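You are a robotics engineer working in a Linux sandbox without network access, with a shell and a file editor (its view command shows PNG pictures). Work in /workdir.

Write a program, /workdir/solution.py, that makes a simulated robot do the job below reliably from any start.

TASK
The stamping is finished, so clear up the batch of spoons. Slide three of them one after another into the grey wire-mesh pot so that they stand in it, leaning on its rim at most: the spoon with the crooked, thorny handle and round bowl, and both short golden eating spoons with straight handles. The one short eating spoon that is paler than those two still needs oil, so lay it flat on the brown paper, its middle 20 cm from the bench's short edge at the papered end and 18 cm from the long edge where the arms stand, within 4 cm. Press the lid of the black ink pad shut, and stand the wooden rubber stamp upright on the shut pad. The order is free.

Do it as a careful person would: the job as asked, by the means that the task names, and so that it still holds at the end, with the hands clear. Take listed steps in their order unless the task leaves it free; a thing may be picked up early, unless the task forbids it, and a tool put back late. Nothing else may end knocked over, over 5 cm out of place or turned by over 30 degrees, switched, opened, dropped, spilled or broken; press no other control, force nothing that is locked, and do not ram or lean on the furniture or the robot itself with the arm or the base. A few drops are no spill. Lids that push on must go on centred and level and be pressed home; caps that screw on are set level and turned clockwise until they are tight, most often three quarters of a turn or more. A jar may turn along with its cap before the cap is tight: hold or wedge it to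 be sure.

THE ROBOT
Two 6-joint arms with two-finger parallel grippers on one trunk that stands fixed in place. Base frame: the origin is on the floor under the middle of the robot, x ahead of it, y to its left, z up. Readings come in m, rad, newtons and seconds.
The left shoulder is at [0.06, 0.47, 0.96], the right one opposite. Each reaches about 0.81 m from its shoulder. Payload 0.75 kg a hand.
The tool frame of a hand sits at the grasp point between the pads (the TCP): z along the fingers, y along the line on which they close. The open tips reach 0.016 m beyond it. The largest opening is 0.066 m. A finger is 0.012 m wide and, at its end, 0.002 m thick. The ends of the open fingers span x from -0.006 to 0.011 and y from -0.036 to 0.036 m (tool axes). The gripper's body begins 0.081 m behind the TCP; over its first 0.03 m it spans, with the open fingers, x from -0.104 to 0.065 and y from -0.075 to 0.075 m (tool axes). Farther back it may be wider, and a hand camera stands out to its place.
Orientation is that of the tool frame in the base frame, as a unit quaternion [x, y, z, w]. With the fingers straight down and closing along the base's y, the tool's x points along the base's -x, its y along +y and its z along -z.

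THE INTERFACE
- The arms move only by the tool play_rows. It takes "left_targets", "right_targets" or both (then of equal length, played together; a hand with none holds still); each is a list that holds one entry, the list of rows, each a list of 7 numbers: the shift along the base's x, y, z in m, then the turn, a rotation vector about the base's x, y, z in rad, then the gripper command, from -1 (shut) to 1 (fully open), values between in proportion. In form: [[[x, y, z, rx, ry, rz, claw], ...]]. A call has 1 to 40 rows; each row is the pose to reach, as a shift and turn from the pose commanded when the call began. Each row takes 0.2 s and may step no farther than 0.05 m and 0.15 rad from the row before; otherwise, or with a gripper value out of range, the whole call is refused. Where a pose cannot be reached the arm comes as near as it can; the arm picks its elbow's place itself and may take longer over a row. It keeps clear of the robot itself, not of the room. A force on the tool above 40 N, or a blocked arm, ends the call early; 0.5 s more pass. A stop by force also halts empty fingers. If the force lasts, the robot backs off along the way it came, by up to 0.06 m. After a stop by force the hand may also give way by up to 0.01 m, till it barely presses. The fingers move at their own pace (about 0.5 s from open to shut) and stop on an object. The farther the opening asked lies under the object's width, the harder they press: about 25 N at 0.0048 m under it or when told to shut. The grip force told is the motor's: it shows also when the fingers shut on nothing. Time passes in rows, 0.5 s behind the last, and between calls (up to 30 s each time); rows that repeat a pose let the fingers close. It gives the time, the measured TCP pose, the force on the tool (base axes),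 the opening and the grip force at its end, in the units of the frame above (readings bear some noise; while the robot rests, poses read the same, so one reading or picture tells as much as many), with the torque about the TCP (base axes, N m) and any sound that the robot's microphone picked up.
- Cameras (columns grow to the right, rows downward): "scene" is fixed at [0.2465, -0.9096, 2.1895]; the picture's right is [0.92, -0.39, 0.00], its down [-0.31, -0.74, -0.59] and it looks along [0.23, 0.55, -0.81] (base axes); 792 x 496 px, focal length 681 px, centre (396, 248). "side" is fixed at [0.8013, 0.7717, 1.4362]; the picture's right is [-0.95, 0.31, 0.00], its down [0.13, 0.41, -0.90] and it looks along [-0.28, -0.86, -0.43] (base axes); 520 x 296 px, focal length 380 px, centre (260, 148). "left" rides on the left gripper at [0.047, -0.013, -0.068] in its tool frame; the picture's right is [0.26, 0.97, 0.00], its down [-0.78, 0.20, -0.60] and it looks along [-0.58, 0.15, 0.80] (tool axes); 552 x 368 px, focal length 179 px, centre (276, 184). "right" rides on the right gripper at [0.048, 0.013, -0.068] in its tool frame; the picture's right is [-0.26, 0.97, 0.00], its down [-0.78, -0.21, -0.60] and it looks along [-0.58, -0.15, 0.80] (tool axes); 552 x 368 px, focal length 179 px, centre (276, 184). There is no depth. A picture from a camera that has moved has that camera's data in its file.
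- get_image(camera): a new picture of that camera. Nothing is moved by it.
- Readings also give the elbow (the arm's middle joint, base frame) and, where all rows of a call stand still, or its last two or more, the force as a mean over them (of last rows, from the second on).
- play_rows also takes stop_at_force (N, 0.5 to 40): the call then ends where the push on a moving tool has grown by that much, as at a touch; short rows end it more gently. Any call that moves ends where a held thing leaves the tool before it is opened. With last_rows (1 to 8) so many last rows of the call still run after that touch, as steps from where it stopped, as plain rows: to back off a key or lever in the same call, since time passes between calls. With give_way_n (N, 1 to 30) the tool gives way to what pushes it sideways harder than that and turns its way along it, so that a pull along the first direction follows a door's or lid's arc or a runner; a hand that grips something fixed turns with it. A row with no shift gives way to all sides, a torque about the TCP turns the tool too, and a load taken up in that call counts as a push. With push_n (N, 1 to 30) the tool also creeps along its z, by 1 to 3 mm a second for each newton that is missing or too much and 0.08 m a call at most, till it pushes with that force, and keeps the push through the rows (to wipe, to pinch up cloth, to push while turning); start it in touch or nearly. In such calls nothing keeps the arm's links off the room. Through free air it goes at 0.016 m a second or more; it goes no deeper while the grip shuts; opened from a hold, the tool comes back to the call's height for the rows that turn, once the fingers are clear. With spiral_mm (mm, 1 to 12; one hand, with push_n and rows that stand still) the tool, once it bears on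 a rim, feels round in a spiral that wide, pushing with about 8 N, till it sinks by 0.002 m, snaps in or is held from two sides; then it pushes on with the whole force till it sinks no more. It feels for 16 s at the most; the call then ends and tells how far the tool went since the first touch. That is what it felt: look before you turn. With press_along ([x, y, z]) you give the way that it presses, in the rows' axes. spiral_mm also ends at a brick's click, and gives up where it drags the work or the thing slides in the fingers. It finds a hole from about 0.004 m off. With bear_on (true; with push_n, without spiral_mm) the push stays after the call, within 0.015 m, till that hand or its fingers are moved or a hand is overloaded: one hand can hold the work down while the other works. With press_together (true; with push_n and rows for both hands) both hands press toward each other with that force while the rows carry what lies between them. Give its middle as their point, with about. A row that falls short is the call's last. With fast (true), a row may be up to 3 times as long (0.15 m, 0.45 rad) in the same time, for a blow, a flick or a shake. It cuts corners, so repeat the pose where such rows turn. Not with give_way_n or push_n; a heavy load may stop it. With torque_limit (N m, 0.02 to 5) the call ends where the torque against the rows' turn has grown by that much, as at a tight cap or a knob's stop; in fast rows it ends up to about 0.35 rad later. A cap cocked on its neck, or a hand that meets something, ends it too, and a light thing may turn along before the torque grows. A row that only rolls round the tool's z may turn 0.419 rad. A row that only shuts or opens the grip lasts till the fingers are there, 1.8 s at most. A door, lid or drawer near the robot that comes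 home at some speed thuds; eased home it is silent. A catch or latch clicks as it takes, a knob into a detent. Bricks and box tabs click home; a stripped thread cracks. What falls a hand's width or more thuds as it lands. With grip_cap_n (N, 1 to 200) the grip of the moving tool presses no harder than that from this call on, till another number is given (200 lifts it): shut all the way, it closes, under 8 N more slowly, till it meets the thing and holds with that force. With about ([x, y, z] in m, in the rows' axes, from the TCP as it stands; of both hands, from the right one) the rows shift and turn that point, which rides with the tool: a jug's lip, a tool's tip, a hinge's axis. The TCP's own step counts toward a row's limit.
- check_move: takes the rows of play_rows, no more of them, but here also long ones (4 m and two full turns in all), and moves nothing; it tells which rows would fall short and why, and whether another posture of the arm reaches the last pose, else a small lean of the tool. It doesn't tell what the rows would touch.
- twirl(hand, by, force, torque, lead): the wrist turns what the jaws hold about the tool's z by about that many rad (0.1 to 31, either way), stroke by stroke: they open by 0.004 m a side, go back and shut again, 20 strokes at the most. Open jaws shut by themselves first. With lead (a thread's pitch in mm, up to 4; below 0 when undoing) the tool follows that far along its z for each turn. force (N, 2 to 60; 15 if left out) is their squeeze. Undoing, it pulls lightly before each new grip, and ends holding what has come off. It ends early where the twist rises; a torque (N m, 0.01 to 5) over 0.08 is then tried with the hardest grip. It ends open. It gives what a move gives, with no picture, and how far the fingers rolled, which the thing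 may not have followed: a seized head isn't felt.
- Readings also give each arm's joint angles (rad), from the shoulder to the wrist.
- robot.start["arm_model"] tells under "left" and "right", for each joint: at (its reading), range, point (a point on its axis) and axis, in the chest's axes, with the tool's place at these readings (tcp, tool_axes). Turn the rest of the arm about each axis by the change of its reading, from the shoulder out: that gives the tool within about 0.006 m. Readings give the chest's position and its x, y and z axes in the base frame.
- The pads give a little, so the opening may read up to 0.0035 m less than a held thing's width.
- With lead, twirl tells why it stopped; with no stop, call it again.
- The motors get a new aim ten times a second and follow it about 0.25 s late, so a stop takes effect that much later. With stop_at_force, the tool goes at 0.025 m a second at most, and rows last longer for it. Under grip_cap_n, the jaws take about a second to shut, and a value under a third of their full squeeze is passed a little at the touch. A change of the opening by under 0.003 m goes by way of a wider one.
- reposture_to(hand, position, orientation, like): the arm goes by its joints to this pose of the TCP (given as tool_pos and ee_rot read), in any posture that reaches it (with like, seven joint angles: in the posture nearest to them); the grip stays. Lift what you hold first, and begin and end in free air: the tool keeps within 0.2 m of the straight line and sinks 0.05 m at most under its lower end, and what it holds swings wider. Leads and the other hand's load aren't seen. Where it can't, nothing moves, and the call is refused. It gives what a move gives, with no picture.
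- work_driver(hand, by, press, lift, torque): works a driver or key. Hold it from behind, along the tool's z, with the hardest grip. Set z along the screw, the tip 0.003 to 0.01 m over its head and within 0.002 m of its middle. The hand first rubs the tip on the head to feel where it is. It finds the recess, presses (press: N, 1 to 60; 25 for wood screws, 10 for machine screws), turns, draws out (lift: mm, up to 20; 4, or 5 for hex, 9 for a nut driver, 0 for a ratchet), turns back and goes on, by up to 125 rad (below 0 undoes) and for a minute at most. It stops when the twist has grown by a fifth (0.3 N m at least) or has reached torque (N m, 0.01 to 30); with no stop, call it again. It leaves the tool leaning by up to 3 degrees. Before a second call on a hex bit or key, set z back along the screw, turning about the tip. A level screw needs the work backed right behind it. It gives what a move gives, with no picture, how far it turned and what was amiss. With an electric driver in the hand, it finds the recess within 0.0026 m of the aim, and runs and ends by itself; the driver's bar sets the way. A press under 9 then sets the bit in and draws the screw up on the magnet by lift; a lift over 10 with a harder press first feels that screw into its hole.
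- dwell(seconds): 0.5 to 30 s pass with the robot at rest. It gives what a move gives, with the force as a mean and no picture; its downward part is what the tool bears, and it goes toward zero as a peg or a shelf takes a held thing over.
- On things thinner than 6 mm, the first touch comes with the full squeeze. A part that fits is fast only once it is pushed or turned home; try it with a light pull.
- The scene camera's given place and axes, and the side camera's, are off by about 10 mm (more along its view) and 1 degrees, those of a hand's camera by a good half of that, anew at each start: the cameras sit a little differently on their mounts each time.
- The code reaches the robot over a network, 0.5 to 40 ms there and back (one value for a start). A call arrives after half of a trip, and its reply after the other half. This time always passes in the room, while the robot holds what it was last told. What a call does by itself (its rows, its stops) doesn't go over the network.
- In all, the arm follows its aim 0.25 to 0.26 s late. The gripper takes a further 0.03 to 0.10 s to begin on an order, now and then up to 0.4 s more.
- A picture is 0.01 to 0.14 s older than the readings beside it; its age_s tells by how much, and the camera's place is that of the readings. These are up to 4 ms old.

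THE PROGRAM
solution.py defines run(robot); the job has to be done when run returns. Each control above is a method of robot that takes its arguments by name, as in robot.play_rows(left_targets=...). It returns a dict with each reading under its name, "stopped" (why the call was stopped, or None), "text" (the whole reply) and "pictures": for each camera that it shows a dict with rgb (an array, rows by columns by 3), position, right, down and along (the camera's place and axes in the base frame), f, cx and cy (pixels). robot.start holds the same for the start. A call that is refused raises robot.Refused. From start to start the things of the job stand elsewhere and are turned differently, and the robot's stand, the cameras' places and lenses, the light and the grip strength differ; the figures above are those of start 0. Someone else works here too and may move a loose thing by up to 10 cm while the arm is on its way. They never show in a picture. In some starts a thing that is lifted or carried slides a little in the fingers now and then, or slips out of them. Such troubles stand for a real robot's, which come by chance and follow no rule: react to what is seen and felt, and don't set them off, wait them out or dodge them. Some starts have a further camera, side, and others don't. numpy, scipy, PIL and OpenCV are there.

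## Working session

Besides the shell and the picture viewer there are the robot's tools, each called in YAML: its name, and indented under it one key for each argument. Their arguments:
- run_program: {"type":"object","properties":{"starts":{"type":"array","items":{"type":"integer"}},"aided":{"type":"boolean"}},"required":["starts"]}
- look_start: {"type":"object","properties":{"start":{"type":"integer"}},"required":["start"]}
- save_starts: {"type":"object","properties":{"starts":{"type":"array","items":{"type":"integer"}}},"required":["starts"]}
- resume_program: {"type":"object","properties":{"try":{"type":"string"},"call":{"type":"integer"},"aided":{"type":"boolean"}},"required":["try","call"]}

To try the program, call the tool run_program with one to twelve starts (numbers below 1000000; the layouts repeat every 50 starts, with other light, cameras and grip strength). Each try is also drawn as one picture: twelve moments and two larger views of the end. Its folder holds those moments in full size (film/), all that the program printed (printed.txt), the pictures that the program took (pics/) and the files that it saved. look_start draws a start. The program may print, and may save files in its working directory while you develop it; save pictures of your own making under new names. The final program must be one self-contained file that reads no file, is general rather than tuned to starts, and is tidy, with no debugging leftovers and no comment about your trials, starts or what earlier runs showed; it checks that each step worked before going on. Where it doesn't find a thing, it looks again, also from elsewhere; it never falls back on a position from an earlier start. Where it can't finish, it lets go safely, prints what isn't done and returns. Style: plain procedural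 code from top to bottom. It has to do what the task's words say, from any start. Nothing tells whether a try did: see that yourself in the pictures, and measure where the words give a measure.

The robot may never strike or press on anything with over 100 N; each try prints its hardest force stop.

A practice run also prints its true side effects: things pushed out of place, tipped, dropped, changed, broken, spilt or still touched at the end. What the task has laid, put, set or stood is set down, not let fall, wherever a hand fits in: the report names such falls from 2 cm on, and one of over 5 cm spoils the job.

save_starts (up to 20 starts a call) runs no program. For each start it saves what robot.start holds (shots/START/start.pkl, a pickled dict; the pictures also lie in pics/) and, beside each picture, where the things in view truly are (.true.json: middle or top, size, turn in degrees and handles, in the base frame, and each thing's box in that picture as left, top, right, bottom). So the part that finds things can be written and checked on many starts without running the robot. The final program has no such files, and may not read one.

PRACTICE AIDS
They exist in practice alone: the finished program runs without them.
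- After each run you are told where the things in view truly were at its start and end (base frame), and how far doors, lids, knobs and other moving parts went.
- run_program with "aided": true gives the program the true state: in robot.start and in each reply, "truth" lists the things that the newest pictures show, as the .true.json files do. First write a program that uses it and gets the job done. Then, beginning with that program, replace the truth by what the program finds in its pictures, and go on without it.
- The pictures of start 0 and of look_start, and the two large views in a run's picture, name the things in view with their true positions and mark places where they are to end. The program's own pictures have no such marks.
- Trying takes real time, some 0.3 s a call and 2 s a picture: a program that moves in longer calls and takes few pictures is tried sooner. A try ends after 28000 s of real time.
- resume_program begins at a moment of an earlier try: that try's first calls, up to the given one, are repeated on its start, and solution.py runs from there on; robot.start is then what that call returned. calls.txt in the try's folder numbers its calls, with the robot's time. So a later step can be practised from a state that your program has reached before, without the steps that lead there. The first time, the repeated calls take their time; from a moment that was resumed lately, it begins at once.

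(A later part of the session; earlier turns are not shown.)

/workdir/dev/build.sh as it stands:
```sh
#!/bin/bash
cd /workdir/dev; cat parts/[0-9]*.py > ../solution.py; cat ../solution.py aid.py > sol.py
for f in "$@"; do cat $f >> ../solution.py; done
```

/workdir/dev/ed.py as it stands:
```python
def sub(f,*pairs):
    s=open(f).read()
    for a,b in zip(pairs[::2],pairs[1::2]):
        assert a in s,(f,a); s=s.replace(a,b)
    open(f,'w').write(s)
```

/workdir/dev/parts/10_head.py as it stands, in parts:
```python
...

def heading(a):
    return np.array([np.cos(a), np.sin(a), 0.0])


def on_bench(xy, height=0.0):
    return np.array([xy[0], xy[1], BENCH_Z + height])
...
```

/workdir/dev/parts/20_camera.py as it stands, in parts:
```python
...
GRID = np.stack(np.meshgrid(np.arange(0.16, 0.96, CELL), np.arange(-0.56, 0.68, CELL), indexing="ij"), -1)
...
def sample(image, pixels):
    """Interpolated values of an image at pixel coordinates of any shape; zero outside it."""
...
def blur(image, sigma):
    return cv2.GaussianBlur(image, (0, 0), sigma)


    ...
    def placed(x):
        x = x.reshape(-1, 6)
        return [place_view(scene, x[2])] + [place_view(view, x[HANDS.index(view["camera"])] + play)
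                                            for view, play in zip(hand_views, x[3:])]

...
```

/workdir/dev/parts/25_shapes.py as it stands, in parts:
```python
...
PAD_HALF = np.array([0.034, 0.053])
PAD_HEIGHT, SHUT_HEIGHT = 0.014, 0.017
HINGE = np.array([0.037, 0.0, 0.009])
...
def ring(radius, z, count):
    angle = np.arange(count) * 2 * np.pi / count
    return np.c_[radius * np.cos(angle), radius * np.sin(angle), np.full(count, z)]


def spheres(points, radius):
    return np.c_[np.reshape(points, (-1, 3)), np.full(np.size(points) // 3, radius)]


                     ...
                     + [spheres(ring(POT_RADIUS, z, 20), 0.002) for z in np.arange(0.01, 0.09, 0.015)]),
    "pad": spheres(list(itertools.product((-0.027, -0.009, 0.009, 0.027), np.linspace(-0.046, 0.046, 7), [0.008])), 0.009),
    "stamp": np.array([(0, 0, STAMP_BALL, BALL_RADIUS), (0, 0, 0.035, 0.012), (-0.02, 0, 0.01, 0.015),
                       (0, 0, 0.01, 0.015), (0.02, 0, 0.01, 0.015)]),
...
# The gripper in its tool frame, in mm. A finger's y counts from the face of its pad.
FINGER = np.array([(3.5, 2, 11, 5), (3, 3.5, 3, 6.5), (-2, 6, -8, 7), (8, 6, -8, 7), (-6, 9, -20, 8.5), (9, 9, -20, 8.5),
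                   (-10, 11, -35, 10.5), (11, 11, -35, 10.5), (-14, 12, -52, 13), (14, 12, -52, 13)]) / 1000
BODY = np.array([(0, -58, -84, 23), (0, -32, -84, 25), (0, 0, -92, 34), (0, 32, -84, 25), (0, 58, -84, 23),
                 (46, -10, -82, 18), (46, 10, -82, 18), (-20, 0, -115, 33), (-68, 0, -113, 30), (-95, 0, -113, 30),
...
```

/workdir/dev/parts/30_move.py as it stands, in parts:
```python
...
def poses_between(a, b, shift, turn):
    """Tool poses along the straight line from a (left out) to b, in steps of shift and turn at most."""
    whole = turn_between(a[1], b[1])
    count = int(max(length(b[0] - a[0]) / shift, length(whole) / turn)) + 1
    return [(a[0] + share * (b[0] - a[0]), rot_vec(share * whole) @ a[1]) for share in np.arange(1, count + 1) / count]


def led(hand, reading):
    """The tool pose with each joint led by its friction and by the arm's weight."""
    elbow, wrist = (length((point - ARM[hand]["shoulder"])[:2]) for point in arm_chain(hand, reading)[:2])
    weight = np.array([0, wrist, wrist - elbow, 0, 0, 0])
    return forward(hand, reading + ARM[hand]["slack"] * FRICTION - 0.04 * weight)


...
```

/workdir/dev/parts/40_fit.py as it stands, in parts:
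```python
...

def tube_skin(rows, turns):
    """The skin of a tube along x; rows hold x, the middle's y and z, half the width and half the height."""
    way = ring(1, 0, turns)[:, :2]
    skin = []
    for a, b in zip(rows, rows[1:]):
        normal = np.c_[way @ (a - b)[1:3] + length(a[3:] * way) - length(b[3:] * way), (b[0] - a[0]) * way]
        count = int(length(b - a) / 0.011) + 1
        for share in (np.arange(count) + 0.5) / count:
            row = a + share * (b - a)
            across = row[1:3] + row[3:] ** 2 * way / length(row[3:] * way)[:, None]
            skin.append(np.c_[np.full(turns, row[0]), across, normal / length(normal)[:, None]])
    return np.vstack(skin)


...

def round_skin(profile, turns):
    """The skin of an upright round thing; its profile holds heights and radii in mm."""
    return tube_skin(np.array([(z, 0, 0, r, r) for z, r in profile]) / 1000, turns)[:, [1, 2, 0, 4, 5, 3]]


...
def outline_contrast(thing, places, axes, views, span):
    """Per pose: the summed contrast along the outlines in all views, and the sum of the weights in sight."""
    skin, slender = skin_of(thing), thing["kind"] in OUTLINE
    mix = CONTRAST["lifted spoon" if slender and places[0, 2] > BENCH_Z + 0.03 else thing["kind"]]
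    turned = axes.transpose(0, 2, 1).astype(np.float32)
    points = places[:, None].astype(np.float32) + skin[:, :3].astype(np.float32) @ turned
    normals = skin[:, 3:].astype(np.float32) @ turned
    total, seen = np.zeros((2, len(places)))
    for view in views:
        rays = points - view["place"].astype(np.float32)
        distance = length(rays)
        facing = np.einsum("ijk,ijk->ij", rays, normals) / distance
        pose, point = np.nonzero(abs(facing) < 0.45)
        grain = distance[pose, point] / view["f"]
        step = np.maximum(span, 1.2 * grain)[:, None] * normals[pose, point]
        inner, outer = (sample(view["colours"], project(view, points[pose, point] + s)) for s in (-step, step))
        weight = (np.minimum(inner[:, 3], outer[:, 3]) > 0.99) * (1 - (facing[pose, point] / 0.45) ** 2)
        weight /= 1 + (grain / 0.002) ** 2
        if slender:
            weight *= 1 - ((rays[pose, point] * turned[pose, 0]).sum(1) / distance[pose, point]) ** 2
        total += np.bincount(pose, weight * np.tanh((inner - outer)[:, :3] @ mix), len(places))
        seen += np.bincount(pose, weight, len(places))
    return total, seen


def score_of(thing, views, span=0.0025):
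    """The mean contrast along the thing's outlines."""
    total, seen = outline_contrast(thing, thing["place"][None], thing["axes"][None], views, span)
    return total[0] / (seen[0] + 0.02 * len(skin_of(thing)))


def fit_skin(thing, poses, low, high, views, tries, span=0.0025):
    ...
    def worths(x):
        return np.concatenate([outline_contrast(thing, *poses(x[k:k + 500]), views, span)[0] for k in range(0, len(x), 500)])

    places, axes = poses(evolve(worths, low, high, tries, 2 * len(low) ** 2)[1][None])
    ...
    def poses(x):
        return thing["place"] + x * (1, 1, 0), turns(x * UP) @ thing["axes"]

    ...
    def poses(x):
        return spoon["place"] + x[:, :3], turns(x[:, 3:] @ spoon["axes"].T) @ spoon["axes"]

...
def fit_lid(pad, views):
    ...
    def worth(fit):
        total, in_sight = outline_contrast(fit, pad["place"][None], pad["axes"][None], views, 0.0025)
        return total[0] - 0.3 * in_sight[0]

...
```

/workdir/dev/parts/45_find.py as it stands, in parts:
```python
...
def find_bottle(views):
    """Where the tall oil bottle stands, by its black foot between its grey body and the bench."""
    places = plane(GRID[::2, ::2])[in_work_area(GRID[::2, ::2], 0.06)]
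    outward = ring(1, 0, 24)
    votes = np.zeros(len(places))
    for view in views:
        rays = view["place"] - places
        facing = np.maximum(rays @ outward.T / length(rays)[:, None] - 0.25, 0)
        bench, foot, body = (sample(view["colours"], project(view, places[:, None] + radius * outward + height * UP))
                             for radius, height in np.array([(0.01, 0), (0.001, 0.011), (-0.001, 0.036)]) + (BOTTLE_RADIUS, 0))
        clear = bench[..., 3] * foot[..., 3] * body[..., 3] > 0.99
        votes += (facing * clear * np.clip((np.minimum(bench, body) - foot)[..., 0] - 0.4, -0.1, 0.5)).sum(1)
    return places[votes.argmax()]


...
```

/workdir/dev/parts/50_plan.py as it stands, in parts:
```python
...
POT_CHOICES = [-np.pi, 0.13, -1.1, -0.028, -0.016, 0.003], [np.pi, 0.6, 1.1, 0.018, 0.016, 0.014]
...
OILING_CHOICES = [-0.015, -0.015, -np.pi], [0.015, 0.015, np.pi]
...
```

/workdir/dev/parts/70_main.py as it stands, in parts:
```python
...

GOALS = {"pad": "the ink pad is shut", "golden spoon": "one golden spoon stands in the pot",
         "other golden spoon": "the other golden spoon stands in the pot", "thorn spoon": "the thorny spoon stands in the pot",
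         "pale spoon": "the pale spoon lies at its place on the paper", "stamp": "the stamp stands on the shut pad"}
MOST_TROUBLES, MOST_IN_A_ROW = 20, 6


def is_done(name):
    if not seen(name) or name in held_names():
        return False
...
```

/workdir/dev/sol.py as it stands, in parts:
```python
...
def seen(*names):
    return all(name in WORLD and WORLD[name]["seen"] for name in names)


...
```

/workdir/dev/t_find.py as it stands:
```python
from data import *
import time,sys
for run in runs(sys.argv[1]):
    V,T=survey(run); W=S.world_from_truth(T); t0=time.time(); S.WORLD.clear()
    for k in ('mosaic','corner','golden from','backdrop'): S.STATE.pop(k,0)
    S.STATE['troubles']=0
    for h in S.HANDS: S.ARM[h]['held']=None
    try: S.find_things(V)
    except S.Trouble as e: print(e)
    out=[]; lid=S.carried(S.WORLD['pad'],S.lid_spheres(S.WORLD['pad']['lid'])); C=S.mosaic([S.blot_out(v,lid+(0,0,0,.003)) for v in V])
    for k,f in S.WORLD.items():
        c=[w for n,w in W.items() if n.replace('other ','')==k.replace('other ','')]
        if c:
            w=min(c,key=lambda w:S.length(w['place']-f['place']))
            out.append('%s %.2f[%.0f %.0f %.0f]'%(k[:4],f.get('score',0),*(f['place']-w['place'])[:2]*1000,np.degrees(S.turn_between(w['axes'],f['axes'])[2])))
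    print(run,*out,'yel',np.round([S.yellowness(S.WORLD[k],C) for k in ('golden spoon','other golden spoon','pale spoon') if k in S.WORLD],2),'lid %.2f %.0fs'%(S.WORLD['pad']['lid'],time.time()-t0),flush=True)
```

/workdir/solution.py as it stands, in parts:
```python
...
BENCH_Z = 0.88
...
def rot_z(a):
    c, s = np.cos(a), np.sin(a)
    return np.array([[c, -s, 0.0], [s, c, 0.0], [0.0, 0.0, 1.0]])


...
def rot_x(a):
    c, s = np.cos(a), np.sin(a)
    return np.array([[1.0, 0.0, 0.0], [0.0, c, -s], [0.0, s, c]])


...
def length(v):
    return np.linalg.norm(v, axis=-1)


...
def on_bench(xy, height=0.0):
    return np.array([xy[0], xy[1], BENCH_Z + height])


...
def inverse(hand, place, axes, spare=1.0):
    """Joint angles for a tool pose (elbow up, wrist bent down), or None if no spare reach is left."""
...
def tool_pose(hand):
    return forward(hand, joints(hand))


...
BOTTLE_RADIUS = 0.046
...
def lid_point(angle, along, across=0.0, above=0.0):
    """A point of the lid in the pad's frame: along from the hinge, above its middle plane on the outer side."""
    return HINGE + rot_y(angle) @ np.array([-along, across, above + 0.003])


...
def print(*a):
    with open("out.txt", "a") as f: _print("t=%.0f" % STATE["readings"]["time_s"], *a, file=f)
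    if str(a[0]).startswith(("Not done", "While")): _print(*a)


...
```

View /workdir/runs/033_start49/film.png

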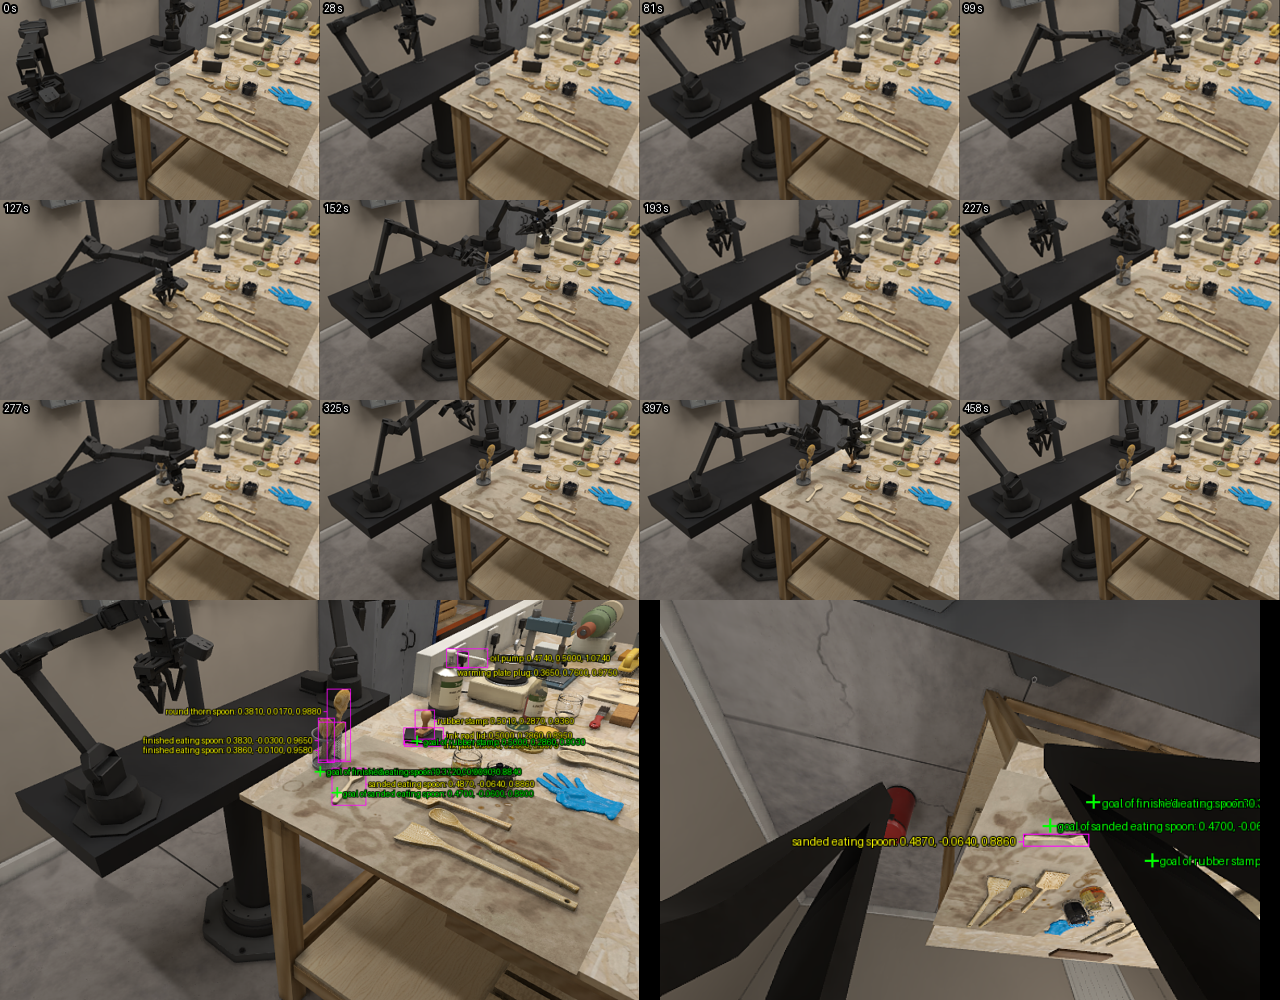

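```bash
cd /workdir/dev; cat parts/20_camera.py; ./build.sh; python3 - <<'E'
import re,ast
src=open('/workdir/solution.py').read()
t=ast.parse(src)
names=set()
for n in t.body:
    if isinstance(n,(ast.FunctionDef,ast.ClassDef)): names.add(n.name)
    elif isinstance(n,ast.Assign):
        for x in ast.walk(n.targets[0]):
            if isinstance(x,ast.Name): names.add(x.id)
used=[x.id for x in ast.walk(t) if isinstance(x,ast.Name) and isinstance(x.ctx,ast.Load)]
print('unused',[n for n in names if n not in used])
for f in ast.walk(t):
    if isinstance(f,ast.FunctionDef):
        st={x.id for x in ast.walk(f) if isinstance(x,ast.Name) and isinstance(x.ctx,ast.Store)}|{a.arg for a in f.args.args}
        ld={x.id for x in ast.walk(f) if isinstance(x,ast.Name) and isinstance(x.ctx,ast.Load)}
        if st-ld-{'_'}: print(f.name,st-ld-{'_'})
        if st&names: print('shadow',f.name,st&names)
print([ (i+1,len(l)) for i,l in enumerate(src.splitlines()) if len(l)>120])
E
```

```text
# ---------------------------------------------------------------- cameras

CELL = 0.002                    # the grid on which pictures of the bench top are compared
GRID = np.stack(np.meshgrid(np.arange(0.16, 0.96, CELL), np.arange(-0.56, 0.68, CELL), indexing="ij"), -1)


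def make_view(camera, picture):
    """A picture with its camera's data and the arms' readings."""
    axes = np.array([picture["right"], picture["down"], picture["along"]], float).T
    view = {"camera": camera, "rgb": np.ascontiguousarray(picture["rgb"][..., :3]), "f": picture["f"],
            "centre": np.array([picture["cx"], picture["cy"]]), "place": np.array(picture["position"], float),
            "axes": Rotation.from_matrix(axes).as_matrix(),
            "arms": {hand: (read_joints(hand), finger_gap(hand)) for hand in HANDS}}
    if camera in HANDS:
        view["joints"], view["gap"] = view["arms"][camera]
    return view


def place_view(view, correction):
    """The view with its camera where the joint offsets, or the fixed camera's shift and turn, put it."""
    if view["camera"] in HANDS:
        place, axes = forward(view["camera"], view["joints"] + correction)
        mount_place, mount_axes = ARM[view["camera"]]["mount"]
        return dict(view, place=place + axes @ mount_place, axes=axes @ mount_axes)
    return dict(view, **shifted(STATE["scene given"], correction))


def shifted(camera, change):
    return {"place": camera["place"] + change[:3], "axes": rot_vec(change[3:]) @ camera["axes"]}


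def project(view, points):
    """Pixel coordinates of points; those behind the camera land far outside the picture."""
    local = (points - view["place"]) @ view["axes"]
    depth = local[..., 2:]
    return np.where(depth > 0.005, view["centre"] + view["f"] * local[..., :2] / np.maximum(depth, 0.005), -9e3)


def back_project(view, pixels, z=BENCH_Z):
    rays = np.c_[(pixels - view["centre"]) / view["f"], np.ones(len(pixels))] @ view["axes"].T
    return view["place"] + rays * ((z - view["place"][2]) / rays[:, 2:])


def sample(image, pixels):
    """Interpolated values of an image at pixel coordinates of any shape; zero outside it."""
    flat = (pixels.reshape(-1, 2) - 0.5).astype(np.float32)
    block = np.zeros(((len(flat) // 1024 + 1) * 1024, 2), np.float32)
    block[:len(flat)] = flat
    values = cv2.remap(image, block.reshape(-1, 1024, 2), None, cv2.INTER_LINEAR)
    return values.reshape(len(block), -1)[:len(flat)].reshape(pixels.shape[:-1] + image.shape[2:])


def blur(image, sigma):
    return cv2.GaussianBlur(image, (0, 0), sigma)


def grow(mask, size):
    return cv2.dilate(mask.astype(np.uint8), np.ones((size, size), np.uint8)) > 0


def plane(cells, height=0.0):
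    return np.dstack([cells, np.full(cells.shape[:2], BENCH_Z + height)])


# ---------------------------------------------------------------- calibration

def finger_edges(gap):
    """The fingers' outer, end and inner edges that a hand's camera sees, as pairs of tool points."""
    edges = []
    for side in (-1, 1):
        y = side * gap / 2
        near, far = (0.0085, y, 0.0162), (-0.0012, y, 0.0162)
        three = [((0.0085, y + side * 0.0022, 0.0162), (0.0148, y + side * 0.0147, -0.0138)),
                 (far, near), ((-0.0187, y + side * 0.0047, -0.0338), far)]
        edges += [edge[::side] for edge in three]
    return np.array(edges)


def edge_normals(ends):
    along = ends[..., 1, :] - ends[..., 0, :]
    return np.stack([along[..., 1], -along[..., 0]], -1) / length(along)[..., None]


def calibrate_mount(hand, views):
    """Find where the camera sits on the hand from the outline of the open fingers."""
    place, axes = forward(hand, views[0]["joints"])
    given = dict(views[0], place=axes.T @ (views[0]["place"] - place), axes=axes.T @ views[0]["axes"])
    grey = np.max([view["rgb"].mean(2) for view in views], 0).astype(np.float32)
    edges = finger_edges(views[0]["gap"])
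    which = np.repeat(np.arange(6), [14, 3, 14] * 2)
    share = np.concatenate([np.linspace(0.15, 0.85, n) for n in [14, 3, 14] * 2])[:, None]
    points = edges[which, 0] * (1 - share) + edges[which, 1] * share

    outward = edge_normals(project(given, edges))[which]
    shifts = np.array(list(itertools.product(np.arange(-0.018, 0.019, 0.0015), repeat=3)))
    pixels = project(given, points - shifts[:, None])
    soft = np.clip(blur(grey, 1.5), 40, 100)
    contrast = (sample(soft, pixels + 3 * outward) - sample(soft, pixels - 3 * outward)).mean(1)
    change = np.r_[shifts[contrast.argmax()], 0, 0, 0]

    for reach in (6, 3):
        camera = dict(given, **shifted(given, change))
        outward = edge_normals(project(camera, edges))[which][:, None]
        across = project(camera, points)[:, None] + np.arange(-reach, reach, 0.25)[:, None] * outward
        step = sample(grey, across + 0.75 * outward) - sample(grey, across - 0.75 * outward)
        found = across[np.arange(len(points)), step.argmax(1)]

        def misses(x):
            ends = project(dict(given, **shifted(given, x)), edges)
            return ((found - ends[which, 0]) * edge_normals(ends)[which]).sum(1, keepdims=True)

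        change = robust_fit(misses, change, 0, np.repeat([0.01, 0.007], 3), (4, 2, 1, 1, 0.6, 0.6))
    if np.median(abs(misses(change))) > 1:
        raise Trouble("the fingers of the %s hand were not found in its pictures" % hand)
    mount = shifted(given, change)
    ARM[hand]["mount"] = mount["place"], mount["axes"]


def finger_mask(view):
    """Where in a hand's picture its own fingers are."""
    mount_place, mount_axes = ARM[view["camera"]]["mount"]
    ends = project(dict(view, place=mount_place, axes=mount_axes), finger_edges(view["gap"]))
    wedges = np.zeros(view["rgb"].shape[:2], np.uint8)
    for side, three in zip((-1, 1), (ends[:3], ends[3:])):
        outer, _, inner = three[:, ::side]
        corners = [outer[0] + 12 * (outer[1] - outer[0]), outer[0], inner[1], inner[1] + 12 * (inner[0] - inner[1])]
        cv2.fillPoly(wedges, [np.int32(corners)], 1)
    below = np.arange(len(wedges))[:, None] > ends[..., 1].min() + 25
    soft = blur(view["rgb"].astype(np.float32), 1)
    black = (view["rgb"].max(2) < 90) & (soft[..., 0] < 1.3 * soft[..., 2] + 6)
    return grow(wedges, 7) | grow(black & below & grow(wedges, 91), 5)


def bench_texture(view):
    """The fine pattern of the bench top on the grid, and how far each cell can be trusted."""
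    points = plane(GRID)
    pixels = project(view, points)
    height = view["place"][2] - BENCH_Z
    grey = np.log(view["rgb"].astype(np.float32).mean(2) + 8)
    grey = blur(grey, np.clip(0.4 * CELL * view["f"] / height, 0.3, 1.5))
    usable = ~grow(view["rgb"].max(2) < 65, 5)
    if view["camera"] in HANDS:
        usable &= ~finger_mask(view)
    distance = length(points - view["place"])
    seen = ((sample(usable.astype(np.float32), pixels) > 0.99) & (distance < 2.6 * height)).astype(np.float32)
    flat = sample(grey, pixels) * seen
    fine, coarse = (blur(flat, s) / (blur(seen, s) + 1e-4) for s in (0.8, 4))
    footprint = distance ** 2 / height / view["f"]
    return np.tanh((fine - coarse) / 0.04) * seen, seen / (1 + (footprint / 0.003) ** 2).astype(np.float32)


def match_patches(texture, reference, reach, half, stride):
    """Pairs of places on the grid at which two textures show the same patch of bench."""
    (pattern, trust), (other, other_trust) = texture, reference
    size = 2 * half + 1
    shared = cv2.blur(((trust > 0) & grow(other_trust > 0, reach)).astype(np.float32), (size, size)) > 0.9
    padded = np.pad(other, reach + half)
    here, there = [], []
    for i, j in np.argwhere(shared[half:-half:stride, half:-half:stride]) * stride + half:
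        patch = pattern[i - half:i + half + 1, j - half:j + half + 1]
        fit = cv2.matchTemplate(padded[i:i + size + 2 * reach, j:j + size + 2 * reach], patch, cv2.TM_CCOEFF_NORMED)
        a, b = np.unravel_index(fit.argmax(), fit.shape)
        if fit[a, b] > 0.45 and 0 < min(a, b) and max(a, b) < 2 * reach:
            lines = fit[a - 1:a + 2, b], fit[a, b - 1:b + 2]
            part = [(v[0] - v[2]) / min(2 * (v[0] - 2 * v[1] + v[2]), -1e-6) for v in lines]
            here.append(GRID[i, j])
            there.append(GRID[i, j] + (np.array([a, b]) + part - reach) * CELL)
    lift = np.full((len(here), 1), BENCH_Z)
    return np.c_[np.reshape(here, (-1, 2)), lift], np.c_[np.reshape(there, (-1, 2)), lift]


def consistent(here, there):
    """Those pairs of places that agree on one mapping of the bench's plane."""
    if len(here) >= 12:
        agree = cv2.findHomography(here[:, :2], there[:, :2], cv2.RANSAC, 0.003, maxIters=5000)[1]
        if agree is not None and agree.sum() >= 12:
            return here[agree.ravel() > 0], there[agree.ravel() > 0]
    return here[:0], there[:0]


OFFSET_SPREAD = np.array([0.01, 0.012, 0.02, 0.025, 0.035, 0.04])    # how far off the joints' readings may be
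PLAY = np.array([0.002, 0.002, 0.003, 0.005, 0.005, 0.005])             # and how much that varies between poses


def calibrate_arms(scene, hand_views):
    """Find the joint offsets of both arms and the fixed camera's true pose, and map the bench top."""
    STATE["scene given"] = {"place": scene["place"], "axes": scene["axes"]}
    views = [scene] + hand_views
    spread = np.r_[OFFSET_SPREAD, OFFSET_SPREAD, [0.012] * 3, [0.015] * 3, np.tile(PLAY, len(hand_views))]
    fix = np.zeros(len(spread))

    def placed(x):
        x = x.reshape(-1, 6)
        return [place_view(scene, x[2])] + [place_view(view, x[HANDS.index(view["camera"])] + play)
                                            for view, play in zip(hand_views, x[3:])]

    def misses(x):
        now = placed(x)
        return np.vstack([back_project(now[i], a) - back_project(now[j], b) for i, a, j, b in links])[:, :2]

    for reach, half, stride, scales in ((40, 14, 14, (0.05, 0.02, 0.01, 0.005, 0.003)),
                                        (6, 12, 12, (0.005, 0.003, 0.002)), (3, 10, 10, (0.002, 0.0015, 0.001))):
        now = placed(fix)
        textures = [bench_texture(view) for view in now]
        links = []
        for j, i in itertools.combinations(range(len(views)), 2):
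            here, there = consistent(*match_patches(textures[i], textures[j], reach, half, stride))
            few = slice(None, None, len(here) // 60 + 1)
            if len(here):
                links.append((i, project(now[i], here[few]), j, project(now[j], there[few])))
        for hand in HANDS:
            if sum(len(a) for i, a, _, _ in links if views[i]["camera"] == hand) < 50:
                raise Trouble("the %s hand could not be calibrated on the bench top" % hand)
        fix = robust_fit(misses, fix, 0, spread, scales)
    for hand, offset in zip(HANDS, fix.reshape(-1, 6)):
        ARM[hand]["offset"] = ARM[hand]["usual offset"] = offset
    STATE["scene fix"] = fix[12:18]
    views = placed(fix)
    patterns, trusts = np.array([bench_texture(view) for view in views]).transpose(1, 0, 2, 3)
    STATE["map"] = (patterns * trusts).sum(0) / (trusts.sum(0) + 0.2), trusts.sum(0)
    return views


def register(view):
    """Line a hand's picture up with the bench map, which also trims that arm's offsets where it now is."""
    arm = ARM[view["camera"]]
    view = place_view(view, arm["offset"])
    here, there = consistent(*match_patches(bench_texture(view), STATE["map"], 4, 9, 6))
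    if len(here) >= 25:
        pixels = project(view, here)
        arm["offset"] = robust_fit(lambda x: (back_project(place_view(view, x), pixels) - there)[:, :2],
                                   arm["offset"], arm["usual offset"], PLAY, (0.003, 0.002, 0.0015))
    return place_view(view, arm["offset"])


unused ['run', 'PAD_HEIGHT', 'heading']
shadow finger_edges {'near'}
shadow bench_texture {'seen', 'footprint'}
shadow tube_skin {'turns'}
shadow round_skin {'turns'}
shadow outline_contrast {'seen'}
shadow score_of {'seen'}
[(508, 123), (539, 121), (638, 122), (642, 123), (673, 132), (941, 125), (1024, 121), (1068, 127), (1098, 125), (1135, 122), (1423, 123), (1455, 121), (1504, 121), (1508, 121), (1738, 127)]
```

```bash
cd /workdir/dev; python3 - <<'E'
from ed import sub
sub('parts/10_head.py','''def heading(a):
    return np.array([np.cos(a), np.sin(a), 0.0])


''','')
sub('parts/20_camera.py','''        near, far = (0.0085, y, 0.0162), (-0.0012, y, 0.0162)
''','''        front, back = (0.0085, y, 0.0162), (-0.0012, y, 0.0162)
''','''(far, near), ((-0.0187, y + side * 0.0047, -0.0338), far)]''','''(back, front), ((-0.0187, y + side * 0.0047, -0.0338), back)]''',
'''    seen = ((sample(usable.astype(np.float32), pixels) > 0.99) & (distance < 2.6 * height)).astype(np.float32)
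    flat = sample(grey, pixels) * seen
    fine, coarse = (blur(flat, s) / (blur(seen, s) + 1e-4) for s in (0.8, 4))
    footprint = distance ** 2 / height / view["f"]
    return np.tanh((fine - coarse) / 0.04) * seen, seen / (1 + (footprint / 0.003) ** 2).astype(np.float32)
''','''    in_sight = ((sample(usable.astype(np.float32), pixels) > 0.99) & (distance < 2.6 * height)).astype(np.float32)
    flat = sample(grey, pixels) * in_sight
    fine, coarse = (blur(flat, s) / (blur(in_sight, s) + 1e-4) for s in (0.8, 4))
    grain = distance ** 2 / height / view["f"]
    return np.tanh((fine - coarse) / 0.04) * in_sight, in_sight / (1 + (grain / 0.003) ** 2).astype(np.float32)
''','''    def placed(x):
        x = x.reshape(-1, 6)''','''    def corrected(x):
        x = x.reshape(-1, 6)''','now = placed(x)','now = corrected(x)','now = placed(fix)','now = corrected(fix)','views = placed(fix)','views = corrected(fix)',
'''np.array([0.002, 0.002, 0.003, 0.005, 0.005, 0.005])             # and''','''np.array([0.002, 0.002, 0.003, 0.005, 0.005, 0.005])          # and''')
sub('parts/25_shapes.py','PAD_HEIGHT, SHUT_HEIGHT = 0.014, 0.017','SHUT_HEIGHT = 0.017',
'''    "pad": spheres(list(itertools.product((-0.027, -0.009, 0.009, 0.027), np.linspace(-0.046, 0.046, 7), [0.008])), 0.009),
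''','''    "pad": spheres([(x, y, 0.008) for x in np.linspace(-0.027, 0.027, 4) for y in np.linspace(-0.046, 0.046, 7)], 0.009),
'''.replace('''[(x, y, 0.008) for x in np.linspace(-0.027, 0.027, 4) for y''','''[(x, y, 0.008) for x in np.linspace(-0.027, 0.027, 4)
                    for y'''),
'''(-6, 9, -20, 8.5), (9, 9, -20, 8.5),
                   (-10, 11, -35, 10.5), (11, 11, -35, 10.5), (-14, 12, -52, 13), (14, 12, -52, 13)]) / 1000''',
'''(-6, 9, -20, 8.5),
                   (9, 9, -20, 8.5), (-10, 11, -35, 10.5), (11, 11, -35, 10.5), (-14, 12, -52, 13),
                   (14, 12, -52, 13)]) / 1000''')
sub('parts/40_fit.py','def tube_skin(rows, turns):','def tube_skin(rows, sides):','ring(1, 0, turns)','ring(1, 0, sides)','np.full(turns, row[0])','np.full(sides, row[0])',
'def round_skin(profile, turns):','def round_skin(profile, sides):','/ 1000, turns)','/ 1000, sides)',
'total, seen = np.zeros','total, in_sight = np.zeros','seen += np.bincount','in_sight += np.bincount','return total, seen','return total, in_sight',
'total, seen = outline_contrast','total, in_sight = outline_contrast','(seen[0] + 0.02','(in_sight[0] + 0.02',
'''        return np.concatenate([outline_contrast(thing, *poses(x[k:k + 500]), views, span)[0] for k in range(0, len(x), 500)])
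''','''        batches = [x[k:k + 500] for k in range(0, len(x), 500)]
        return np.concatenate([outline_contrast(thing, *poses(batch), views, span)[0] for batch in batches])
''')
E
./build.sh; awk 'length>120{print FILENAME":"FNR": "$0}' parts/*.py
```

```text
parts/30_move.py:40:     """Play tool poses as rows. An early end is a trouble, unless it only tells that a thing already given up has left."""
parts/30_move.py:44:         commands = [pose for a, b in zip([arm["told"]] + commands, commands) for pose in poses_between(a, b, 0.049, 0.135)]
parts/30_move.py:75:     path = [inverse(hand, *pose, 0.0) for a, b in zip([tool_pose(hand)] + way, way) for pose in poses_between(a, b, step, 4 * step)]
parts/45_find.py:7:     grains = np.array([length(points - view["place"]) ** 2 / (view["place"][2] - BENCH_Z) / view["f"] for view in views])
parts/45_find.py:51:                              for radius, height in np.array([(0.01, 0), (0.001, 0.011), (-0.001, 0.036)]) + (BOTTLE_RADIUS, 0))
parts/45_find.py:81:         found.append({"kind": kind, "place": on_bench(GRID[i, j], 0.019 * (roll > 0)), "axes": rot_z(yaws[k]) @ rot_x(roll)})
parts/45_find.py:118:     """Fits for the things of a kind that lie or stand in the work area. One seen before must differ from the backdrop."""
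parts/50_plan.py:144:     rate_end, (low, high) = (rate_oiling, OILING_CHOICES) if spoon["name"] == "pale spoon" else (rate_potting, POT_CHOICES)
parts/50_plan.py:176:     points += [lid_point(angle, 0.056, across, 0.003 + 0.003 * np.sin(angle)) for angle in np.linspace(pad["lid"], 0, 8)]
parts/50_plan.py:225: SIGHT = np.array([-np.sin(0.3), 0.0, np.cos(0.3)])     # the line of sight, in tool axes, that is clearest of the fingers
parts/50_plan.py:229:     """Joint angles from which the hand sees the target from about this elevation and distance, clear of busy spheres."""
parts/70_main.py:4:          "other golden spoon": "the other golden spoon stands in the pot", "thorn spoon": "the thorny spoon stands in the pot",
```

```bash
cd /workdir/dev; python3 - <<'E'
from ed import sub
sub('parts/30_move.py',
'''"""Play tool poses as rows. An early end is a trouble, unless it only tells that a thing already given up has left."""''',
'''"""Play tool poses as rows. An early end is a trouble, unless it is for a thing that has already been let go."""''',
'''commands = [pose for a, b in zip([arm["told"]] + commands, commands) for pose in poses_between(a, b, 0.049, 0.135)]''',
'''commands = poses_along([arm["told"]] + commands, 0.049, 0.135)''',
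'''[inverse(hand, *pose, 0.0) for a, b in zip([tool_pose(hand)] + way, way) for pose in poses_between(a, b, step, 4 * step)]''',
'''[inverse(hand, *pose, 0.0) for pose in poses_along([tool_pose(hand)] + way, step, 4 * step)]''',
'''def led(hand, reading):''','''def poses_along(way, shift, turn):
    return [pose for a, b in zip(way, way[1:]) for pose in poses_between(a, b, shift, turn)]


def led(hand, reading):''')
sub('parts/45_find.py',
'''    grains = np.array([length(points - view["place"]) ** 2 / (view["place"][2] - BENCH_Z) / view["f"] for view in views])
''','''    grains = np.array([grain_at(points, view) for view in views])
''',
'''    outward = ring(1, 0, 24)
''','''    outward = ring(1, 0, 24)
    bands = np.array([(0.01, 0), (0.001, 0.011), (-0.001, 0.036)]) + (BOTTLE_RADIUS, 0)
''','''in np.array([(0.01, 0), (0.001, 0.011), (-0.001, 0.036)]) + (BOTTLE_RADIUS, 0))''','in bands)',
'''        found.append({"kind": kind, "place": on_bench(GRID[i, j], 0.019 * (roll > 0)), "axes": rot_z(yaws[k]) @ rot_x(roll)})
''','''        place = on_bench(GRID[i, j], 0.019 * (roll > 0))
        found.append({"kind": kind, "place": place, "axes": rot_z(yaws[k]) @ rot_x(roll)})
''','''"""Fits for the things of a kind that lie or stand in the work area. One seen before must differ from the backdrop."""''',
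'''"""Fits for the things of a kind in the work area. Once the backdrop is known, they must differ from it."""''')
sub('parts/20_camera.py','''    grain = distance ** 2 / height / view["f"]
    return np.tanh((fine - coarse) / 0.04) * in_sight, in_sight / (1 + (grain / 0.003) ** 2).astype(np.float32)
''','''    trust = in_sight / (1 + (grain_at(points, view) / 0.003) ** 2).astype(np.float32)
    return np.tanh((fine - coarse) / 0.04) * in_sight, trust
''','''def sample(image, pixels):''','''def grain_at(points, view):
    """How much of the bench top one pixel covers at these points."""
    return length(points - view["place"]) ** 2 / (view["place"][2] - BENCH_Z) / view["f"]


def sample(image, pixels):''')
sub('parts/50_plan.py',
'''    rate_end, (low, high) = (rate_oiling, OILING_CHOICES) if spoon["name"] == "pale spoon" else (rate_potting, POT_CHOICES)
''','''    pale = spoon["name"] == "pale spoon"
    rate_end, (low, high) = (rate_oiling, OILING_CHOICES) if pale else (rate_potting, POT_CHOICES)
''','''    points += [lid_point(angle, 0.056, across, 0.003 + 0.003 * np.sin(angle)) for angle in np.linspace(pad["lid"], 0, 8)]
''','''    points += [lid_point(a, 0.056, across, 0.003 + 0.003 * np.sin(a)) for a in np.linspace(pad["lid"], 0, 8)]
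''','''# the line of sight, in tool axes, that is clearest of the fingers''','''# in tool axes, the line of sight that is clearest of the fingers''',
'''"""Joint angles from which the hand sees the target from about this elevation and distance, clear of busy spheres."""''',
'''"""Joint angles for a look at the target from about this elevation and distance, clear of the busy spheres."""''')
sub('parts/70_main.py','''GOALS = {"pad": "the ink pad is shut", "golden spoon": "one golden spoon stands in the pot",
         "other golden spoon": "the other golden spoon stands in the pot", "thorn spoon": "the thorny spoon stands in the pot",
         "pale spoon": "the pale spoon lies at its place on the paper", "stamp": "the stamp stands on the shut pad"}''',
'''GOALS = {
    "pad": "the ink pad is shut",
    "golden spoon": "one golden spoon stands in the pot",
    "other golden spoon": "the other golden spoon stands in the pot",
    "thorn spoon": "the thorny spoon stands in the pot",
    "pale spoon": "the pale spoon lies at its place on the paper",
    "stamp": "the stamp stands on the shut pad",
}''')
E
./build.sh; awk 'length>120{print FILENAME":"FNR": "$0}' parts/*.py; python3 -c "import ast;ast.parse(open('/workdir/solution.py').read())"; rm -f /tmp/sv_033*; python3 t_find.py '033_start3*' 2>&1 | tail -5 | cut -c1-250; tail -5 ../solution.py; cp ../solution.py /workdir/dev/v2_clean.py
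```

```text
033_start39 bott 0.00[1 -12 0] pad 0.54[2 -8 1] pot 0.38[1 -6 -3] stam 0.63[2 -8 180] thor 0.64[1 -7 0] gold 0.80[1 -9 0] othe 0.70[3 -6 0] pale 0.76[1 -9 -0] yel [0.14 0.15 0.05] lid 1.75 15s
    set_up_arms(robot.start)
    work()
    clear_hands()
    for name in undone():
        print("Not done, or not seen to be done:", GOALS[name])
```

run_program:
  starts: [136,141,142,143,145,102]

```text
start 136: the program ran to its end; ended at 703 s after 408 calls; force stops 0; side effects: none; picture: runs/034_start136/film.png
truly, at the start (base frame, m): round thorn spoon middle [0.631, -0.17, 0.889], turned 162.0 degrees; brush pot top [0.433, -0.101, 0.884], turned 0.0 degrees; finished eating spoon middle [0.526, 0.049, 0.886], turned -157.0 degrees; finished eating spoon middle [0.54, -0.26, 0.886], turned 0.0 degrees; sanded eating spoon middle [0.54, -0.32, 0.886], turned 0.0 degrees; papered oiling area top [0.78, -0.12, 0.88], turned 90.0 degrees; ink pad lid middle [0.371, 0.196, 0.924], turned to 100.5 degrees (shut 0.0, open 180.0); rubber stamp middle [0.374, 0.086, 0.919], turned -75.0 degrees; ink pad middle [0.418, 0.212, 0.887], turned 109.0 degrees; brush pot middle [0.433, -0.101, 0.929], turned 0.0 degrees; oil pump middle [0.525, 0.4, 1.074], slid to -0.0 (shut 0.0, open 0.013)
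truly, at the end (base frame, m): round thorn spoon middle [0.466, -0.083, 0.972], turned 18.0 degrees; brush pot top [0.433, -0.097, 0.884], turned 0.0 degrees; finished eating spoon middle [0.446, -0.101, 0.958], turned -20.0 degrees; finished eating spoon middle [0.437, -0.116, 0.962], turned -19.0 degrees; sanded eating spoon middle [0.528, -0.176, 0.886], turned -103.0 degrees; papered oiling area top [0.78, -0.12, 0.88], turned 90.0 degrees; ink pad lid middle [0.421, 0.211, 0.895], turned to -0.0 degrees (shut 0.0, open 180.0); rubber stamp middle [0.422, 0.21, 0.936], turned -79.0 degrees; ink pad middle [0.421, 0.211, 0.887], turned 108.0 degrees; oil pump middle [0.525, 0.4, 1.074], slid to -0.0 (shut 0.0, open 0.013); warming plate plug middle [0.415, 0.66, 0.975], turned 90.0 degrees; warming plate cord middle [0.451, 0.612, 0.894]; brush pot middle [0.433, -0.097, 0.929], turned 0.0 degrees
truly, parts that move: ink pad lid turns from 0 (shut) to 180 (open) degrees: 100.5 at the start, -0 to 100.5 on the way, -0 at the end; oil pump slides from 0 (shut) to 13 (open) mm: -0 at the start, -0 to -0 on the way, -0 at the end
Looking again: the fingers came down on something at the other golden spoon
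Looking again: the fingers came down on something at the other golden spoon
Looking again: a move of the right arm ended early: stopped in row 6 (right hand): the held thing left the tool; the commanded pose is now the measured one
Looking again: the fingers came down on something at the thorn spoon

start 141: the program ran to its end; ended at 465 s after 284 calls; force stops 0; side effects: none; picture: runs/034_start141/film.png
truly, at the start (base frame, m): round thorn spoon middle [0.548, -0.141, 0.889], turned 3.0 degrees; brush pot top [0.445, 0.082, 0.884], turned -98.0 degrees; finished eating spoon middle [0.544, 0.112, 0.886], turned 88.0 degrees; finished eating spoon middle [0.49, -0.21, 0.886], turned 0.0 degrees; sanded eating spoon middle [0.465, -0.279, 0.886], turned 10.0 degrees; papered oiling area top [0.73, -0.07, 0.88], turned 90.0 degrees; ink pad lid middle [0.508, 0.213, 0.924], turned to 100.5 degrees (shut 0.0, open 180.0); rubber stamp middle [0.384, 0.254, 0.919], turned -19.0 degrees; ink pad middle [0.52, 0.261, 0.887], turned 166.0 degrees; brush pot middle [0.445, 0.082, 0.929], turned -98.0 degrees; oil pump middle [0.475, 0.45, 1.074], slid to -0.0 (shut 0.0, open 0.013); oil jar middle [0.687, 0.125, 0.912], turned 52.0 degrees
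truly, at the end (base frame, m): round thorn spoon middle [0.471, 0.067, 0.97], turned -10.0 degrees; brush pot top [0.443, 0.087, 0.884], turned -102.0 degrees; finished eating spoon middle [0.457, 0.092, 0.958], turned -1.0 degrees; finished eating spoon middle [0.454, 0.112, 0.967], turned 1.0 degrees; sanded eating spoon middle [0.473, -0.11, 0.886], turned -169.0 degrees; papered oiling area top [0.73, -0.07, 0.88], turned 90.0 degrees; ink pad lid middle [0.521, 0.26, 0.895], turned to -0.0 degrees (shut 0.0, open 180.0); rubber stamp middle [0.523, 0.262, 0.936], turned -11.0 degrees; ink pad middle [0.521, 0.261, 0.887], turned 166.0 degrees; oil pump middle [0.475, 0.45, 1.074], slid to -0.0 (shut 0.0, open 0.013); warming plate plug middle [0.365, 0.71, 0.975], turned 90.0 degrees; brush pot middle [0.443, 0.087, 0.929], turned -102.0 degrees; warming plate cord middle [0.401, 0.662, 0.894]
truly, parts that move: ink pad lid turns from 0 (shut) to 180 (open) degrees: 100.5 at the start, -0 to 100.5 on the way, -0 at the end; oil pump slides from 0 (shut) to 13 (open) mm: -0 at the start, -0 to -0 on the way, -0 at the end

start 142: the program ran to its end; ended at 548 s after 324 calls; force stops 0; side effects: none; picture: runs/034_start142/film.png
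truly, at the start (base frame, m): round thorn spoon middle [0.581, -0.17, 0.889], turned 162.0 degrees; brush pot top [0.418, -0.039, 0.884], turned -149.0 degrees; finished eating spoon middle [0.515, 0.077, 0.886], turned -86.0 degrees; finished eating spoon middle [0.49, -0.26, 0.886], turned 0.0 degrees; sanded eating spoon middle [0.49, -0.32, 0.886], turned 0.0 degrees; papered oiling area top [0.73, -0.12, 0.88], turned 90.0 degrees; ink pad lid middle [0.514, 0.24, 0.924], turned to 100.5 degrees (shut 0.0, open 180.0); rubber stamp middle [0.378, 0.278, 0.919], turned -101.0 degrees; ink pad middle [0.562, 0.251, 0.887], turned 102.0 degrees; brush pot middle [0.418, -0.039, 0.929], turned -149.0 degrees; oil pump middle [0.475, 0.4, 1.074], slid to -0.0 (shut 0.0, open 0.013)
truly, at the end (base frame, m): round thorn spoon middle [0.43, -0.046, 0.98], turned -13.0 degrees; brush pot top [0.414, -0.046, 0.884], turned -149.0 degrees; finished eating spoon middle [0.43, -0.052, 0.959], turned 9.0 degrees; finished eating spoon middle [0.428, -0.025, 0.966], turned 8.0 degrees; sanded eating spoon middle [0.47, -0.161, 0.886], turned -114.0 degrees; papered oiling area top [0.73, -0.12, 0.88], turned 90.0 degrees; ink pad lid middle [0.564, 0.25, 0.895], turned to -0.0 degrees (shut 0.0, open 180.0); rubber stamp middle [0.566, 0.25, 0.936], turned -174.0 degrees; ink pad middle [0.564, 0.251, 0.887], turned 102.0 degrees; oil pump middle [0.475, 0.4, 1.074], slid to -0.0 (shut 0.0, open 0.013); warming plate plug middle [0.365, 0.66, 0.975], turned 90.0 degrees; warming plate cord middle [0.401, 0.612, 0.894]; oil warming pan middle [0.605, 0.625, 1.02], turned 90.0 degrees
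truly, parts that move: ink pad lid turns from 0 (shut) to 180 (open) degrees: 100.5 at the start, -0 to 100.5 on the way, -0 at the end; oil pump slides from 0 (shut) to 13 (open) mm: -0 at the start, -0 to -0 on the way, -0 at the end
Looking again: the thorn spoon is not in the right hand

start 143: the program ran to its end; ended at 564 s after 329 calls; force stops 0; side effects: none; picture: runs/034_start143/film.png
truly, at the start (base frame, m): round thorn spoon middle [0.581, -0.12, 0.889], turned 162.0 degrees; brush pot top [0.372, -0.027, 0.884], turned 33.0 degrees; finished eating spoon middle [0.523, 0.091, 0.886], turned -178.0 degrees; finished eating spoon middle [0.49, -0.21, 0.886], turned 0.0 degrees; sanded eating spoon middle [0.49, -0.27, 0.886], turned 0.0 degrees; papered oiling area top [0.73, -0.07, 0.88], turned 90.0 degrees; ink pad lid middle [0.512, 0.216, 0.924], turned to 100.5 degrees (shut 0.0, open 180.0); rubber stamp middle [0.321, 0.143, 0.919], turned 88.0 degrees; ink pad middle [0.533, 0.261, 0.887], turned 154.0 degrees; brush pot middle [0.372, -0.027, 0.929], turned 33.0 degrees; oil pump middle [0.475, 0.45, 1.074], slid to -0.0 (shut 0.0, open 0.013)
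truly, at the end (base frame, m): round thorn spoon middle [0.389, 0.003, 0.968], turned 70.0 degrees; brush pot top [0.373, -0.026, 0.884], turned 34.0 degrees; finished eating spoon middle [0.387, -0.032, 0.958], turned -8.0 degrees; finished eating spoon middle [0.379, -0.047, 0.964], turned -5.0 degrees; sanded eating spoon middle [0.47, -0.11, 0.886], turned -101.0 degrees; papered oiling area top [0.73, -0.07, 0.88], turned 90.0 degrees; ink pad lid middle [0.534, 0.26, 0.895], turned to -0.0 degrees (shut 0.0, open 180.0); rubber stamp middle [0.533, 0.261, 0.936], turned 96.0 degrees; ink pad middle [0.534, 0.261, 0.887], turned 154.0 degrees; oil pump middle [0.475, 0.45, 1.074], slid to -0.0 (shut 0.0, open 0.013); warming plate cord middle [0.401, 0.662, 0.894]; brush pot middle [0.373, -0.026, 0.929], turned 34.0 degrees
truly, parts that move: ink pad lid turns from 0 (shut) to 180 (open) degrees: 100.5 at the start, -0 to 100.5 on the way, -0 at the end; oil pump slides from 0 (shut) to 13 (open) mm: -0 at the start, -0 to -0 on the way, -0 at the end
Looking again: the fingers came down on something at the thorn spoon
Looking again: a move of the right arm ended early: stopped in row 13 (right hand): the held thing left the tool; the commanded pose is now the measured one

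start 145: the program ran to its end; ended at 406 s after 249 calls; force stops 0; side effects: none; picture: runs/034_start145/film.png
truly, at the start (base frame, m): round thorn spoon middle [0.563, -0.054, 0.889], turned -85.0 degrees; brush pot top [0.371, -0.012, 0.884], turned -159.0 degrees; finished eating spoon middle [0.49, 0.11, 0.886], turned 0.0 degrees; finished eating spoon middle [0.49, -0.21, 0.886], turned 0.0 degrees; sanded eating spoon middle [0.49, -0.27, 0.886], turned 0.0 degrees; papered oiling area top [0.73, -0.07, 0.88], turned 90.0 degrees; ink pad lid middle [0.477, 0.141, 0.924], turned to 100.5 degrees (shut 0.0, open 180.0); rubber stamp middle [0.345, 0.175, 0.919], turned 124.0 degrees; ink pad middle [0.482, 0.19, 0.887], turned 174.0 degrees; brush pot middle [0.371, -0.012, 0.929], turned -159.0 degrees; oil pump middle [0.475, 0.45, 1.074], slid to -0.0 (shut 0.0, open 0.013)
truly, at the end (base frame, m): round thorn spoon middle [0.382, -0.054, 0.976], turned -33.0 degrees; brush pot top [0.371, -0.02, 0.884], turned -160.0 degrees; finished eating spoon middle [0.387, -0.015, 0.959], turned -8.0 degrees; finished eating spoon middle [0.387, -0.036, 0.966], turned 16.0 degrees; sanded eating spoon middle [0.475, -0.114, 0.886], turned -90.0 degrees; papered oiling area top [0.73, -0.07, 0.88], turned 90.0 degrees; ink pad lid middle [0.482, 0.189, 0.895], turned to -0.0 degrees (shut 0.0, open 180.0); rubber stamp middle [0.482, 0.189, 0.936], turned 118.0 degrees; ink pad middle [0.482, 0.19, 0.887], turned 174.0 degrees; oil pump middle [0.475, 0.45, 1.074], slid to -0.0 (shut 0.0, open 0.013); warming plate plug middle [0.365, 0.71, 0.975], turned 90.0 degrees; warming plate cord middle [0.401, 0.662, 0.894]
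truly, parts that move: ink pad lid turns from 0 (shut) to 180 (open) degrees: 100.5 at the start, -0 to 100.5 on the way, -0 at the end; oil pump slides from 0 (shut) to 13 (open) mm: -0 at the start, -0 to -0 on the way, -0 at the end

start 102: the program ran to its end; ended at 479 s after 285 calls; force stops 0; side effects: none; picture: runs/034_start102/film.png
truly, at the start (base frame, m): round thorn spoon middle [0.581, -0.17, 0.889], turned 162.0 degrees; brush pot top [0.404, -0.044, 0.884], turned -80.0 degrees; finished eating spoon middle [0.533, 0.082, 0.886], turned -116.0 degrees; finished eating spoon middle [0.49, -0.26, 0.886], turned 0.0 degrees; sanded eating spoon middle [0.49, -0.32, 0.886], turned 0.0 degrees; papered oiling area top [0.73, -0.12, 0.88], turned 90.0 degrees; ink pad lid middle [0.495, 0.284, 0.924], turned to 103.6 degrees (shut 0.0, open 180.0); rubber stamp middle [0.317, 0.231, 0.919], turned 55.0 degrees; ink pad middle [0.444, 0.291, 0.889], turned -96.0 degrees; brush pot middle [0.404, -0.044, 0.929], turned -80.0 degrees; oil pump middle [0.475, 0.4, 1.074], slid to -0.0 (shut 0.0, open 0.013)
truly, at the end (base frame, m): round thorn spoon middle [0.412, -0.078, 0.976], turned -30.0 degrees; brush pot top [0.4, -0.044, 0.884], turned -80.0 degrees; finished eating spoon middle [0.415, -0.041, 0.958], turned -8.0 degrees; finished eating spoon middle [0.415, -0.061, 0.966], turned 20.0 degrees; sanded eating spoon middle [0.472, -0.155, 0.886], turned -105.0 degrees; papered oiling area top [0.73, -0.12, 0.88], turned 90.0 degrees; ink pad lid middle [0.445, 0.29, 0.896], turned to -0.0 degrees (shut 0.0, open 180.0); rubber stamp middle [0.443, 0.286, 0.938], turned 38.0 degrees; ink pad middle [0.444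, 0.291, 0.889], turned -96.0 degrees; oil pump middle [0.475, 0.4, 1.074], slid to -0.0 (shut 0.0, open 0.013); warming plate plug middle [0.365, 0.66, 0.975], turned 90.0 degrees; warming plate cord middle [0.401, 0.612, 0.894]; brush pot middle [0.4, -0.044, 0.929], turned -80.0 degrees
truly, parts that move: ink pad lid turns from 0 (shut) to 180 (open) degrees: 103.6 at the start, -0 to 103.6 on the way, -0 at the end; oil pump slides from 0 (shut) to 13 (open) mm: -0 at the start, -0 to -0 on the way, -0 at the end
Looking again: the pad is no longer where it was
```

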